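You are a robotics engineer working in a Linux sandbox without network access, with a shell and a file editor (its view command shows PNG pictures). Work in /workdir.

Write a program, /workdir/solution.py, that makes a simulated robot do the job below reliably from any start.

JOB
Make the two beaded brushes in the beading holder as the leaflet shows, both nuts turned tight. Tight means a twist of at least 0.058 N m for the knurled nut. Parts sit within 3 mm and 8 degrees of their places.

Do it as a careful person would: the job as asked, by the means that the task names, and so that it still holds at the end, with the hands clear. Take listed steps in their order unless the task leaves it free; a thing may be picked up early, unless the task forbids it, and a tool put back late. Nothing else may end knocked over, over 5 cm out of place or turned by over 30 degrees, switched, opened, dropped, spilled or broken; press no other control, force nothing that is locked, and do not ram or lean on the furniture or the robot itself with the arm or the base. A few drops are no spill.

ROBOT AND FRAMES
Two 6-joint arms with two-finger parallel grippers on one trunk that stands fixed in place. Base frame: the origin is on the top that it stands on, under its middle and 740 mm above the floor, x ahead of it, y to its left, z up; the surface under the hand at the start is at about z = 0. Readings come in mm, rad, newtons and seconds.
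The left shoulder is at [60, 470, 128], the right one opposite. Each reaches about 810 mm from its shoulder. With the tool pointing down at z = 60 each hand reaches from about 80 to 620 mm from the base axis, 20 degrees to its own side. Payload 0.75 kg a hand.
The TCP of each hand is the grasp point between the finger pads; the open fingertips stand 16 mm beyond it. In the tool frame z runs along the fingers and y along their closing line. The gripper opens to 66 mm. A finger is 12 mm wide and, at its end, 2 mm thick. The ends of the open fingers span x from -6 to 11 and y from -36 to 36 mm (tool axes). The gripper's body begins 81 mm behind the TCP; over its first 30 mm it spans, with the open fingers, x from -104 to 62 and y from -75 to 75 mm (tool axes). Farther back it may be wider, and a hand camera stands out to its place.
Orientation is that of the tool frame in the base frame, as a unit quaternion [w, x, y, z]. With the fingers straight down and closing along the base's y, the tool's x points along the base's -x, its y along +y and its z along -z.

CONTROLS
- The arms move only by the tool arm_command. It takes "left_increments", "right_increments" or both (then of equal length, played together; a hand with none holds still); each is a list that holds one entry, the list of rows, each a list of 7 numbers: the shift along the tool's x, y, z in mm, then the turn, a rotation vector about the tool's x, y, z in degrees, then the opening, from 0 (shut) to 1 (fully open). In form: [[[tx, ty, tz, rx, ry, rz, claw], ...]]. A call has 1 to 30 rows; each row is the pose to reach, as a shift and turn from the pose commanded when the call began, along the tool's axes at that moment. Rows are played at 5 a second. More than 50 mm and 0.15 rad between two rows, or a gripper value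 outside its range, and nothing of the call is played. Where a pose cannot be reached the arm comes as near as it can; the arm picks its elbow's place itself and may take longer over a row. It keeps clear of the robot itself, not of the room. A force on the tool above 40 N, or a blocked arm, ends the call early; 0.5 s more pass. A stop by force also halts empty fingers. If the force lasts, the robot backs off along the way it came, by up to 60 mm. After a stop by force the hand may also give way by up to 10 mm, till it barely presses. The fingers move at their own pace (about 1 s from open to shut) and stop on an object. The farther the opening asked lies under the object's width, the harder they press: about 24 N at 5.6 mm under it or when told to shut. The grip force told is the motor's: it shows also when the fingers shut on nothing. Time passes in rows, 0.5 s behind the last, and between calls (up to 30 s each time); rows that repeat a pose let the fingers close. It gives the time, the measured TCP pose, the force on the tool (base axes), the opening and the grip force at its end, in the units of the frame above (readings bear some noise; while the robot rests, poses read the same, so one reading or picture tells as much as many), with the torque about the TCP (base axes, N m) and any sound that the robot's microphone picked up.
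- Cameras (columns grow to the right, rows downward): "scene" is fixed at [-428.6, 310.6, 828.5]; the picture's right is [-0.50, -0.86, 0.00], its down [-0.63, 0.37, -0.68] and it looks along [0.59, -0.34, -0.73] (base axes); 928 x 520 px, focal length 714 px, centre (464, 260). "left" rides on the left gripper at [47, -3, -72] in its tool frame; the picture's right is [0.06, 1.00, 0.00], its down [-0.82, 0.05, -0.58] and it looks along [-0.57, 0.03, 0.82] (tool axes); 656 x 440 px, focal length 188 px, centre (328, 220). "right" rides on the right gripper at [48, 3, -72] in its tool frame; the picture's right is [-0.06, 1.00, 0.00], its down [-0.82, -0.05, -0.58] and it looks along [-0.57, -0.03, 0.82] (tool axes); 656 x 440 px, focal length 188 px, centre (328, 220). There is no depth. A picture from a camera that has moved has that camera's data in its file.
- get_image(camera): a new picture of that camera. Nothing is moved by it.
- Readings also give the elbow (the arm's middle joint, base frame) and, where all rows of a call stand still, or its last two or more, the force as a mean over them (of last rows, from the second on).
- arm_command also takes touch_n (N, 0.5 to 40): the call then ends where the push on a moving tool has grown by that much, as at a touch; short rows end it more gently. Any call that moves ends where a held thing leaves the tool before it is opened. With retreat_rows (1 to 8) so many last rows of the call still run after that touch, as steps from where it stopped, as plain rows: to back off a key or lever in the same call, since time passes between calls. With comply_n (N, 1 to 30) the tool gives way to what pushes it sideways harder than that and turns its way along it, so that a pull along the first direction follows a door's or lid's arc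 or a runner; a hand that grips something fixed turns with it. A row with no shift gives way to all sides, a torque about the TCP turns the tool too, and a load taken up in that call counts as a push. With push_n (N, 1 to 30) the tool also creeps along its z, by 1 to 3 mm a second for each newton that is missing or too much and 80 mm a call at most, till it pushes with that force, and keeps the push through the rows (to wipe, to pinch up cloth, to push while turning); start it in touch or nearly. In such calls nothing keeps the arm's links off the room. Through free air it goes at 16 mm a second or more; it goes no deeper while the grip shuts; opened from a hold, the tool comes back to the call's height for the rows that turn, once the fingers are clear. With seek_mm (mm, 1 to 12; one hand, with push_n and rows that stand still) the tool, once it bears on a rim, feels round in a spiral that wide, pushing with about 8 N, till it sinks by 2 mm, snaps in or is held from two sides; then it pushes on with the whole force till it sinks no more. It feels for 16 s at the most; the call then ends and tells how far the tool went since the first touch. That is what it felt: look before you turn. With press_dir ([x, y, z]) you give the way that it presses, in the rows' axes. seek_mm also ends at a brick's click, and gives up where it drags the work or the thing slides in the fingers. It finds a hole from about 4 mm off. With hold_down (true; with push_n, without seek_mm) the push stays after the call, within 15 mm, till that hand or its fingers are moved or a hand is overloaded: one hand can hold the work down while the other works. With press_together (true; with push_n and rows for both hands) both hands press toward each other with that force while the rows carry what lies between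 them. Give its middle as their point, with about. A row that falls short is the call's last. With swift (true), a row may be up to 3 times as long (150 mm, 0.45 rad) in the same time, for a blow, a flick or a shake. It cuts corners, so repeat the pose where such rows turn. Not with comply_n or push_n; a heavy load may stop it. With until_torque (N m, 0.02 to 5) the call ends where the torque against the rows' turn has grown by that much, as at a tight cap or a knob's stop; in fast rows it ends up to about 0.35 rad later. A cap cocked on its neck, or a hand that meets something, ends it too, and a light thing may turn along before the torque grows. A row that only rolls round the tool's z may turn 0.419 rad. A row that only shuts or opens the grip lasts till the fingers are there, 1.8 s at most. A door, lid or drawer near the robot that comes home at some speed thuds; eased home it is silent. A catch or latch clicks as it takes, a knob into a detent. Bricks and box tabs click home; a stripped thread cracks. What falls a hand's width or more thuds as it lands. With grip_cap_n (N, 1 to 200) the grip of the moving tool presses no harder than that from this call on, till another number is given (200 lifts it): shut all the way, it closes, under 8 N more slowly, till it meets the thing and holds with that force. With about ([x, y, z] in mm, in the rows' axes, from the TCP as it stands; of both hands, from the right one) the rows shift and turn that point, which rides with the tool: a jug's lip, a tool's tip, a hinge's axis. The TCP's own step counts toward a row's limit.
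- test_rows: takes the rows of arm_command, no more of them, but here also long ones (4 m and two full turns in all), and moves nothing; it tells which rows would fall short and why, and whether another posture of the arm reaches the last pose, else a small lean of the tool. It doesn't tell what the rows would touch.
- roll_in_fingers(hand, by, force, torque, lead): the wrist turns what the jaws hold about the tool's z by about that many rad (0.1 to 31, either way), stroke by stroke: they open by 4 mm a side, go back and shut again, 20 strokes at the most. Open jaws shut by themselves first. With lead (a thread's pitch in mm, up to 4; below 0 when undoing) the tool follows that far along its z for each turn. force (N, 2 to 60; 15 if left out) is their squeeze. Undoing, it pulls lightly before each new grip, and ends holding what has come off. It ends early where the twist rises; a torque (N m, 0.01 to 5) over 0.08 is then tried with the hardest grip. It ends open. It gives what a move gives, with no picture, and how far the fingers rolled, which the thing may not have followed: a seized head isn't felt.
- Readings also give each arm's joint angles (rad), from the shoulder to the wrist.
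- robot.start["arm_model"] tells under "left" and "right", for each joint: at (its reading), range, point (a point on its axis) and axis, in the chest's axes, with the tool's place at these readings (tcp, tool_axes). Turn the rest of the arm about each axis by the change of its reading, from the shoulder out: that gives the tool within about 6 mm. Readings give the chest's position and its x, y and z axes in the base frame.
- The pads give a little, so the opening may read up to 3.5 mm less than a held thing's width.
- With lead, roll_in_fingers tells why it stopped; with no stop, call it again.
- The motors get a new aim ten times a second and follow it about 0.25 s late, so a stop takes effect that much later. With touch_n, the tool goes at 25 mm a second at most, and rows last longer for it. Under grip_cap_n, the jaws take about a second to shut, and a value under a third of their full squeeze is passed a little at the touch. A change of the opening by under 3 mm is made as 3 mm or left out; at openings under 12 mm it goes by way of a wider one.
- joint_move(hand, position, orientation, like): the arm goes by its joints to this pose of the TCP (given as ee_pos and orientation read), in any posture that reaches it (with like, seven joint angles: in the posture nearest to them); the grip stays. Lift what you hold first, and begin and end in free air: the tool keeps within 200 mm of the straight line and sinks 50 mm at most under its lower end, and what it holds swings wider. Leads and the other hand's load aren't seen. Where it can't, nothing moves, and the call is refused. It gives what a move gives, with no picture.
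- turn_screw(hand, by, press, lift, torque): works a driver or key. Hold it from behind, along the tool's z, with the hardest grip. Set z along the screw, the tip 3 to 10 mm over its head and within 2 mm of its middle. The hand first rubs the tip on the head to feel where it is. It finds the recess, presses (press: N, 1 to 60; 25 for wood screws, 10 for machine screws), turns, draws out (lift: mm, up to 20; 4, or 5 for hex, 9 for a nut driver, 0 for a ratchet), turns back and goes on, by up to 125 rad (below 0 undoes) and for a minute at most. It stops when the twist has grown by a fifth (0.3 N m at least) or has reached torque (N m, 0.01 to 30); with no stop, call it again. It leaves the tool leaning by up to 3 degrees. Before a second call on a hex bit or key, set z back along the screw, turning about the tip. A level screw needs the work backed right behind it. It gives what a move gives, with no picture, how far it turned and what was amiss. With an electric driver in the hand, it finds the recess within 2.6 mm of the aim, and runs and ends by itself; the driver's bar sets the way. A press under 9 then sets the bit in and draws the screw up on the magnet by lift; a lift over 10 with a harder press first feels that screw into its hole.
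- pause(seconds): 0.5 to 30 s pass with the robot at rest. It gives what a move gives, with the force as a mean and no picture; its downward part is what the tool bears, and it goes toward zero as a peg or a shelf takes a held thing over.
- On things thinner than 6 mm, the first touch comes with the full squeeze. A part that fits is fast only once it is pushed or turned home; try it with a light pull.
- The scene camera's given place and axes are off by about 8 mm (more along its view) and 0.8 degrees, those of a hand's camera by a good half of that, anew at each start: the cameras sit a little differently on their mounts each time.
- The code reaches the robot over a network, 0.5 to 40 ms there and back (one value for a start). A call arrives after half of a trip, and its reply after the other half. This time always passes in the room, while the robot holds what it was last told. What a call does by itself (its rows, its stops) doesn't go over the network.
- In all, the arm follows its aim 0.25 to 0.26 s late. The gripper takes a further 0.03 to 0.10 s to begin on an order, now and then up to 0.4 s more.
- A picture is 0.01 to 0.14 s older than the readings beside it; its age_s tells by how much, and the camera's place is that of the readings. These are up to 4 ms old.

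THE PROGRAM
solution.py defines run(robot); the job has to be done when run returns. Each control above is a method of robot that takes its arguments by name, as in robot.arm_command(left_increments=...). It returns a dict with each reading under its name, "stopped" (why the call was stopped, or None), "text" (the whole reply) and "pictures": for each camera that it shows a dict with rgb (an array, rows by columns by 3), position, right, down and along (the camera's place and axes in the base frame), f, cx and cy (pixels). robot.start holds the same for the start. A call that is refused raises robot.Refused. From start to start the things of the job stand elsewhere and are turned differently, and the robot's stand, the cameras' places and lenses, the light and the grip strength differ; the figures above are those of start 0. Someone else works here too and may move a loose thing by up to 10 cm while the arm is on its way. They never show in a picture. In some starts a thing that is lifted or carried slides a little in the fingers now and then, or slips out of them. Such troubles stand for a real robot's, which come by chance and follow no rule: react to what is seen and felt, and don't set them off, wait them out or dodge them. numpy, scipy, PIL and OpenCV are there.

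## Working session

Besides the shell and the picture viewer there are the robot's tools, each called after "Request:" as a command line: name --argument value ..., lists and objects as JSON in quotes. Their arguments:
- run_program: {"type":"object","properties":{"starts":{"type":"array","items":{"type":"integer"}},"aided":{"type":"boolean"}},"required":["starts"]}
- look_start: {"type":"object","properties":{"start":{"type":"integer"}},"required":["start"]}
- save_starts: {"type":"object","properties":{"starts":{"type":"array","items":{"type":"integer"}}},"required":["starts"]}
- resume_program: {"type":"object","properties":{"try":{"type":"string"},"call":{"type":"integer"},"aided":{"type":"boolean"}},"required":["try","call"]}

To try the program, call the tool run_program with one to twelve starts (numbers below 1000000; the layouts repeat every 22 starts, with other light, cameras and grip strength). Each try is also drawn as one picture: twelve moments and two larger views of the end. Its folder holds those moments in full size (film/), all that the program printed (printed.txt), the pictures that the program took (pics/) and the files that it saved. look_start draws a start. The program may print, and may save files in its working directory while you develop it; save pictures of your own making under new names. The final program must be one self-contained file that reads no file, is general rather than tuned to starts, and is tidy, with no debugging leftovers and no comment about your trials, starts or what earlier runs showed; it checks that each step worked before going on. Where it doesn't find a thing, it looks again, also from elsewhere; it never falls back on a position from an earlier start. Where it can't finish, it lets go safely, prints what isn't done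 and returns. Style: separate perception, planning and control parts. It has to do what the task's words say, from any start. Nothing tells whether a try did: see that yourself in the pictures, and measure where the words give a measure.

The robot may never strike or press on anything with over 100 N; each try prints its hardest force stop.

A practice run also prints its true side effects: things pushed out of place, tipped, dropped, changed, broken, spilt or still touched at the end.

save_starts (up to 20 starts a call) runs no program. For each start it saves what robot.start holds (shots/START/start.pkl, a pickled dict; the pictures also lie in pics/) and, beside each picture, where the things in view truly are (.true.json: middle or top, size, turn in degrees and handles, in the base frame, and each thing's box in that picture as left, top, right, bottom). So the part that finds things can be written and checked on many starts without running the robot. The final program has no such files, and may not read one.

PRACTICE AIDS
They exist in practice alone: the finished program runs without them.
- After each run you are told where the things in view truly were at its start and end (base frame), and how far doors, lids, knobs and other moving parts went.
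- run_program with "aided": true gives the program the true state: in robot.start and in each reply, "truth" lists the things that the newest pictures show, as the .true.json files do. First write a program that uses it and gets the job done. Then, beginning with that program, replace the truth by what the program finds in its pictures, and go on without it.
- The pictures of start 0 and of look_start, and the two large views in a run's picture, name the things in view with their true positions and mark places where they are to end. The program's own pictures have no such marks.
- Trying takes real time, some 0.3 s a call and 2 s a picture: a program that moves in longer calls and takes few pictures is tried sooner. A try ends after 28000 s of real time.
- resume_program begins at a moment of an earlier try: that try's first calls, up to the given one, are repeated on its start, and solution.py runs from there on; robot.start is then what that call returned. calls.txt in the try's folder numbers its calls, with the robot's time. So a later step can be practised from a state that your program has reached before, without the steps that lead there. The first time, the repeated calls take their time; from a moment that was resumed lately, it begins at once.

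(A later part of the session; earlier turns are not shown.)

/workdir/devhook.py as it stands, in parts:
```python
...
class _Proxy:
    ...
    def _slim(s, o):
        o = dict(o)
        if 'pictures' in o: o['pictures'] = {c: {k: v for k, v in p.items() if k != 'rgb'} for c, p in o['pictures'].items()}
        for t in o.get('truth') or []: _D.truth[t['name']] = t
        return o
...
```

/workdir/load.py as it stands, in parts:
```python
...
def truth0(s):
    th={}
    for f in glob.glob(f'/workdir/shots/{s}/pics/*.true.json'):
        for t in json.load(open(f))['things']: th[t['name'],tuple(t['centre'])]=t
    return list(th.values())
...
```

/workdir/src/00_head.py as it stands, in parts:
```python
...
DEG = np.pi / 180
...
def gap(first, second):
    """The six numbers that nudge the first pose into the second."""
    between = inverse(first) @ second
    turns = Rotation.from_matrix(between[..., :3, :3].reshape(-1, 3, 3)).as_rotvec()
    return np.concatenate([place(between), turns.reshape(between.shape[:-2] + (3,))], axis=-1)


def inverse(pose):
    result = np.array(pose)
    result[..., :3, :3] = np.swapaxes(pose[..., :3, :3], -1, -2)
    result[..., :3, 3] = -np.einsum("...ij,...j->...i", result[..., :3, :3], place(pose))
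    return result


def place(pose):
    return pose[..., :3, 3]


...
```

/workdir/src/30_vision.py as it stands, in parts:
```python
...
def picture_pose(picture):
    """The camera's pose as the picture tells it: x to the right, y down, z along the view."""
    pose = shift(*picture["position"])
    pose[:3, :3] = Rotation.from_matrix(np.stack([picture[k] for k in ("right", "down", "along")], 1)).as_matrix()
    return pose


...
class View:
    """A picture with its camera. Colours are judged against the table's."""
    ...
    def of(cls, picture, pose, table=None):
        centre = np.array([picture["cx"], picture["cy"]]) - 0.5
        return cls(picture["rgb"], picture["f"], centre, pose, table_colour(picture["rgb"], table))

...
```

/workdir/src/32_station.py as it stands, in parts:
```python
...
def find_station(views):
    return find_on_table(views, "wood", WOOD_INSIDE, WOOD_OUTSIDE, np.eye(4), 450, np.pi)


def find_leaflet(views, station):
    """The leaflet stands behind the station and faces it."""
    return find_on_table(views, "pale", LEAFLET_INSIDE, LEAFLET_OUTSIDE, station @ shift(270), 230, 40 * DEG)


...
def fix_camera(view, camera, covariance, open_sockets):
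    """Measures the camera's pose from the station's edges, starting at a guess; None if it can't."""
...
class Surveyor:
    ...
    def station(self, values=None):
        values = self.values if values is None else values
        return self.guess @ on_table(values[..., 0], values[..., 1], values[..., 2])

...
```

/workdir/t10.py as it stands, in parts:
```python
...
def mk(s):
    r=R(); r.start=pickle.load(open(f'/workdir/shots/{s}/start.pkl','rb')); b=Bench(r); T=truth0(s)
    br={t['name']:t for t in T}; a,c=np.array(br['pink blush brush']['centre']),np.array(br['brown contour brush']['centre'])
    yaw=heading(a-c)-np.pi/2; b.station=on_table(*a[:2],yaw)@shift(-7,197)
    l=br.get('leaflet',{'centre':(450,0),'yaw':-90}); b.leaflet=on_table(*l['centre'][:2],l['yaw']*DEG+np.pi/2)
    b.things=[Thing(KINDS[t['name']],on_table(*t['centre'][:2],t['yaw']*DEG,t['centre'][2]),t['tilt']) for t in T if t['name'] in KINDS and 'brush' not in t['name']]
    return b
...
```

View /workdir/v/a.png

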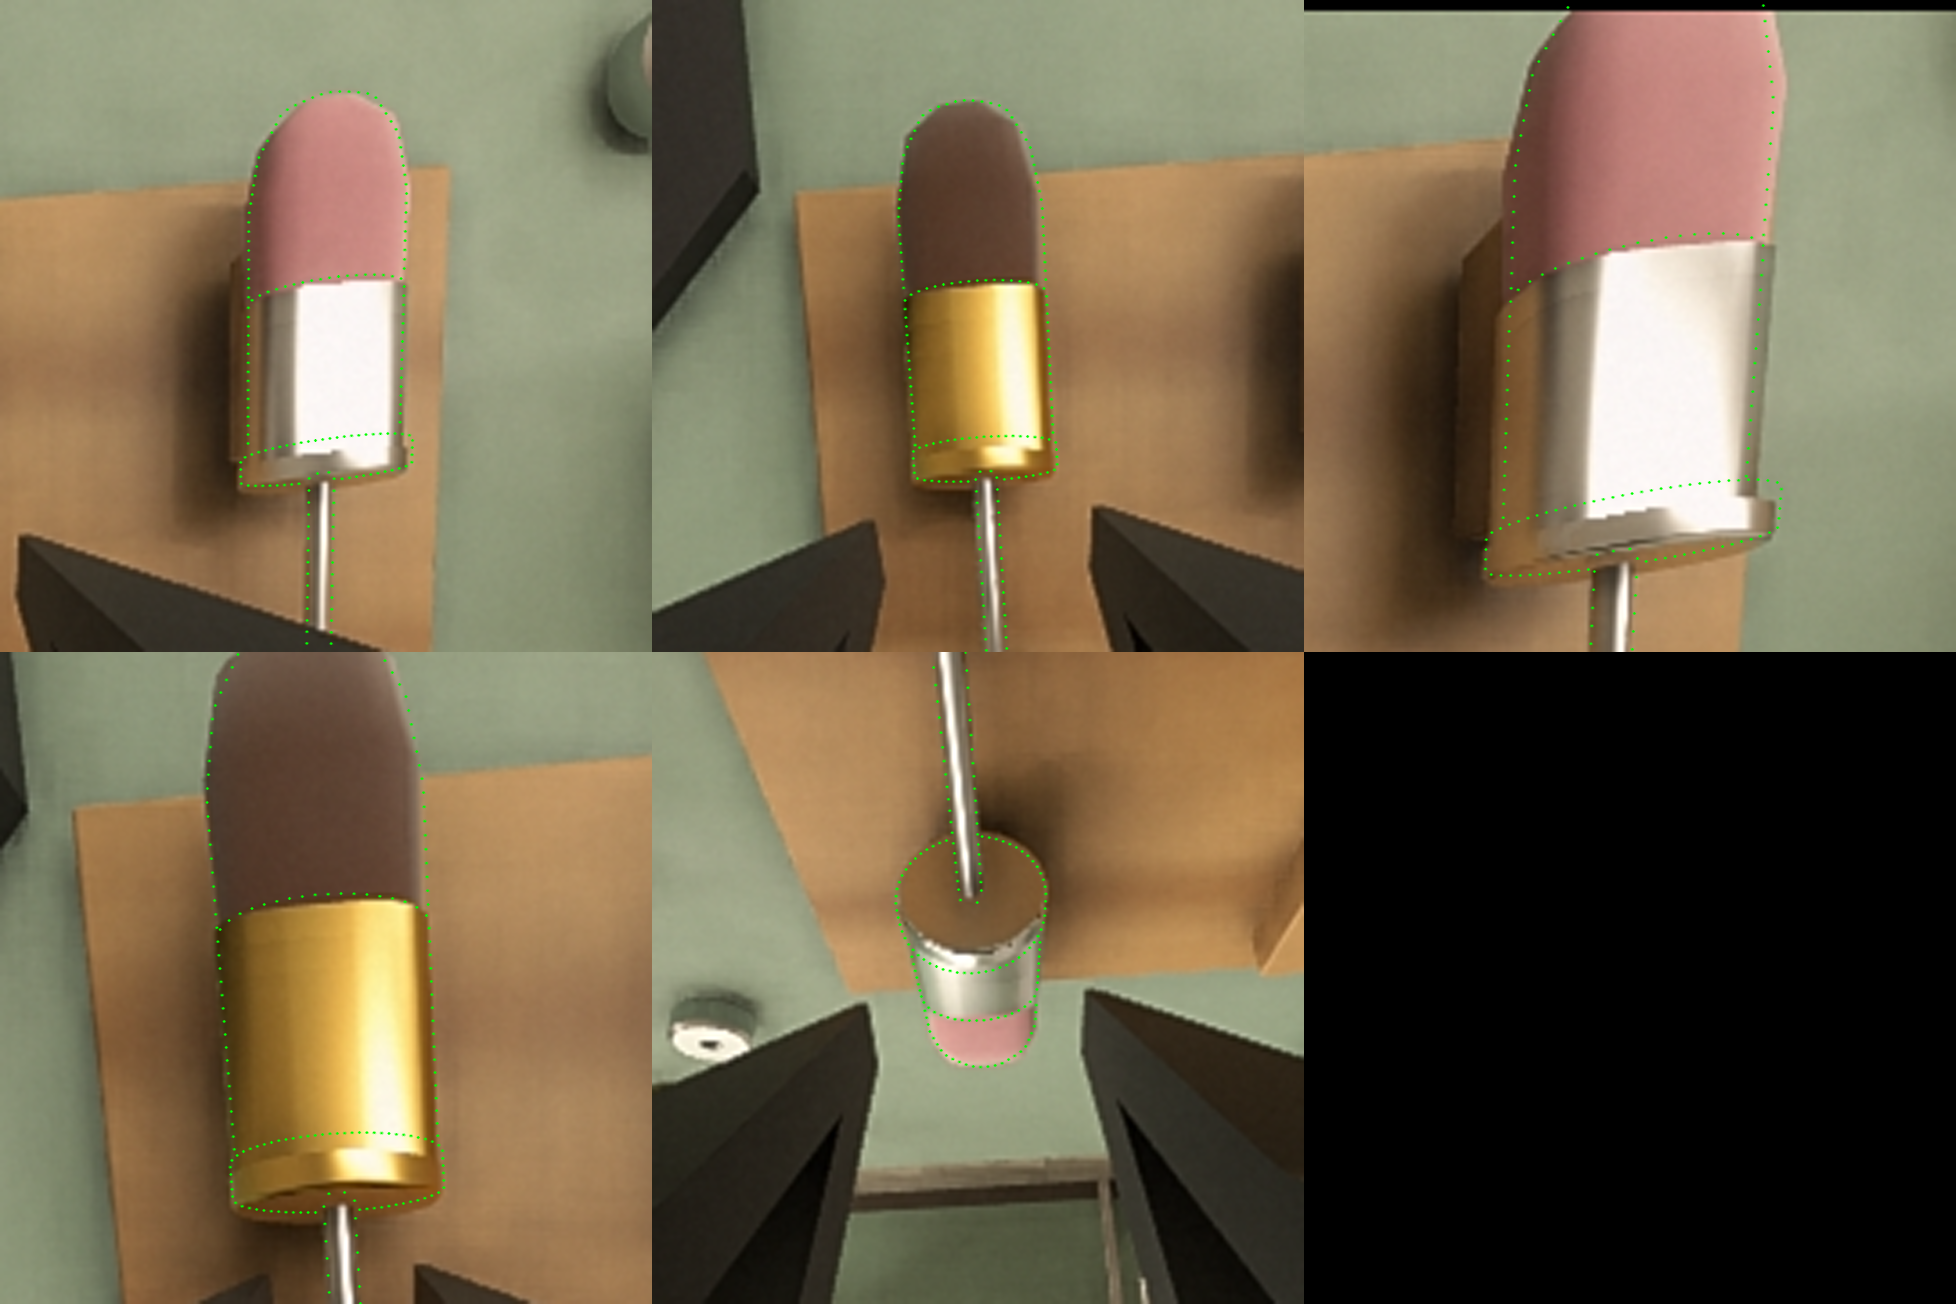

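```bash
cd /workdir && cat > t1.py <<'E'
from t10 import *
ims=[]
for s in list(range(26))+[44,45]:
    b=mk(s); st=b.robot.start; pic=st['pictures']['scene']; v=View.of(pic,picture_pose(pic))
    S,sc=find_station([v]); Lf,lc=find_leaflet([v],S); known=any(t['name']=='leaflet' for t in truth0(s))
    fx=fix_camera(v,inverse(S)@v.pose,np.diag(np.r_[[6.]*3,[.5*DEG]*3]**2),True)
    L1=b.station@inverse(S)@Lf; e=lambda A,B:(gap(A,B)*[1,1,1,57,57,57])[[0,1,5]].round()
    print(s,e(b.station,S),round(sc,2),round(lc,2),e(b.leaflet,L1) if known else place(L1).round(),end=' ')
    if fx:
        v2=replace(v,pose=b.station@fx.pose); L2,l2=find_leaflet([v2],b.station); print(round(l2,2),e(b.leaflet,L2) if known else place(L2).round(),end='')
    print()
E
time python t1.py
```

```text
0 [-18.  20.   0.] 0.74 0.82 [-1. 13. -1.] 0.84 [ 5.  1. -1.]
1 [-11.  19.  -1.] 0.79 0.9 [5. 2. 1.] 0.91 [ 0.  3. -1.]
2 [ -4. -10.  -1.] 0.82 0.74 [-2.  9. -1.] 0.75 [ 0.  4. -1.]
3 [-21.  -6.  -1.] 0.81 0.88 [ 2.  1. -1.] 0.89 [ 4.  1. -0.]
4 [ -2. -11.  -1.] 0.91 0.76 [  2. -23.   0.] 0.8 [-1. -0. -0.]
5 [-5.  4. -0.] 0.74 0.7 [ 3. -5. -0.] 0.71 [-0. -5.  0.]
6 [  6. -13.  -0.] 0.69 0.79 [435.  87.   0.] 0.78 [435. 109.   0.]
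7 [ 1.  7. -0.] 0.9 0.79 [2. 4. 0.] 0.78 [-1.  5. -0.]
8 [ 6. -9. -0.] 0.88 0.76 [2. 6. 0.] 0.77 [-0.  4.  0.]
9 [12.  3. -0.] 0.89 0.72 [ 8. -2. -0.] 0.72 [4. 3. 0.]
10 [20. -6.  0.] 0.83 0.8 [ 4.  7. -0.] 0.78 [ 1.  4. -0.]
11 [ 9. -8. -0.] 0.91 0.73 [ 3.  5. -0.] 0.73 [ 0.  4. -1.]
12 [-2. 14. -0.] 0.75 0.89 [-3. 11.  0.] 0.91 [-0.  6. -0.]
13 [-16.   2.  -1.] 0.69 0.88 [-3. 14.  1.] 0.91 [-1.  7. -0.]
14 [8. 1. 0.] 0.82 0.75 [-181.  -27.    0.] 0.74 [-179.  -26.    0.]
15 [ -7. -11.   0.] 0.84 0.8 [ 3.  9. -0.] 0.8 [-1.  6.  0.]
16 [-9.  8. -1.] 0.86 0.88 [481.  -5.   0.] 0.89 [484.   1.   0.]
17 [6. 3. 0.] 0.71 0.84 [ 3.  8. -0.] 0.85 [-2.  2. -0.]
18 [ 3. 10. -1.] 0.83 0.9 [ 3.  8. -0.] 0.89 [ 3.  3. -1.]
19 [13.  1.  1.] 0.82 0.92 [2. 2. 0.] 0.89 [ 2. -0. -0.]
20 [12. -8. -0.] 0.88 0.81 [ 7.  2. -0.] 0.82 [-0.  2. -0.]
21 [ 4. 16.  0.] 0.74 0.84 [ 2. -5. -0.] 0.84 [ 0. -4. -1.]
22 [ 13. -11.   1.] 0.78 0.84 [ 4.  7. -1.] 0.83 [ 6.  3. -1.]
23 [ 6.  3. -0.] 0.78 0.93 [1. 0. 1.] 0.9 [ 1.  2. -1.]
24 [-8. 17. -0.] 0.8 0.83 [ -3. -22.   0.] 0.9 [ 0.  4. -1.]
25 [-14.  -2.  -0.] 0.84 0.77 [-0.  4. -1.] 0.77 [ 0.  1. -1.]
44 [-6.  7. -0.] 0.78 0.82 [ 7. 13. -1.] 0.84 [ 2.  4. -0.]
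45 [-15.  16.  -1.] 0.84 0.91 [463.  74.   0.] 0.89 [462.  72.   0.]
real	0m9.689s
user	0m9.681s
sys	0m0.168s
```

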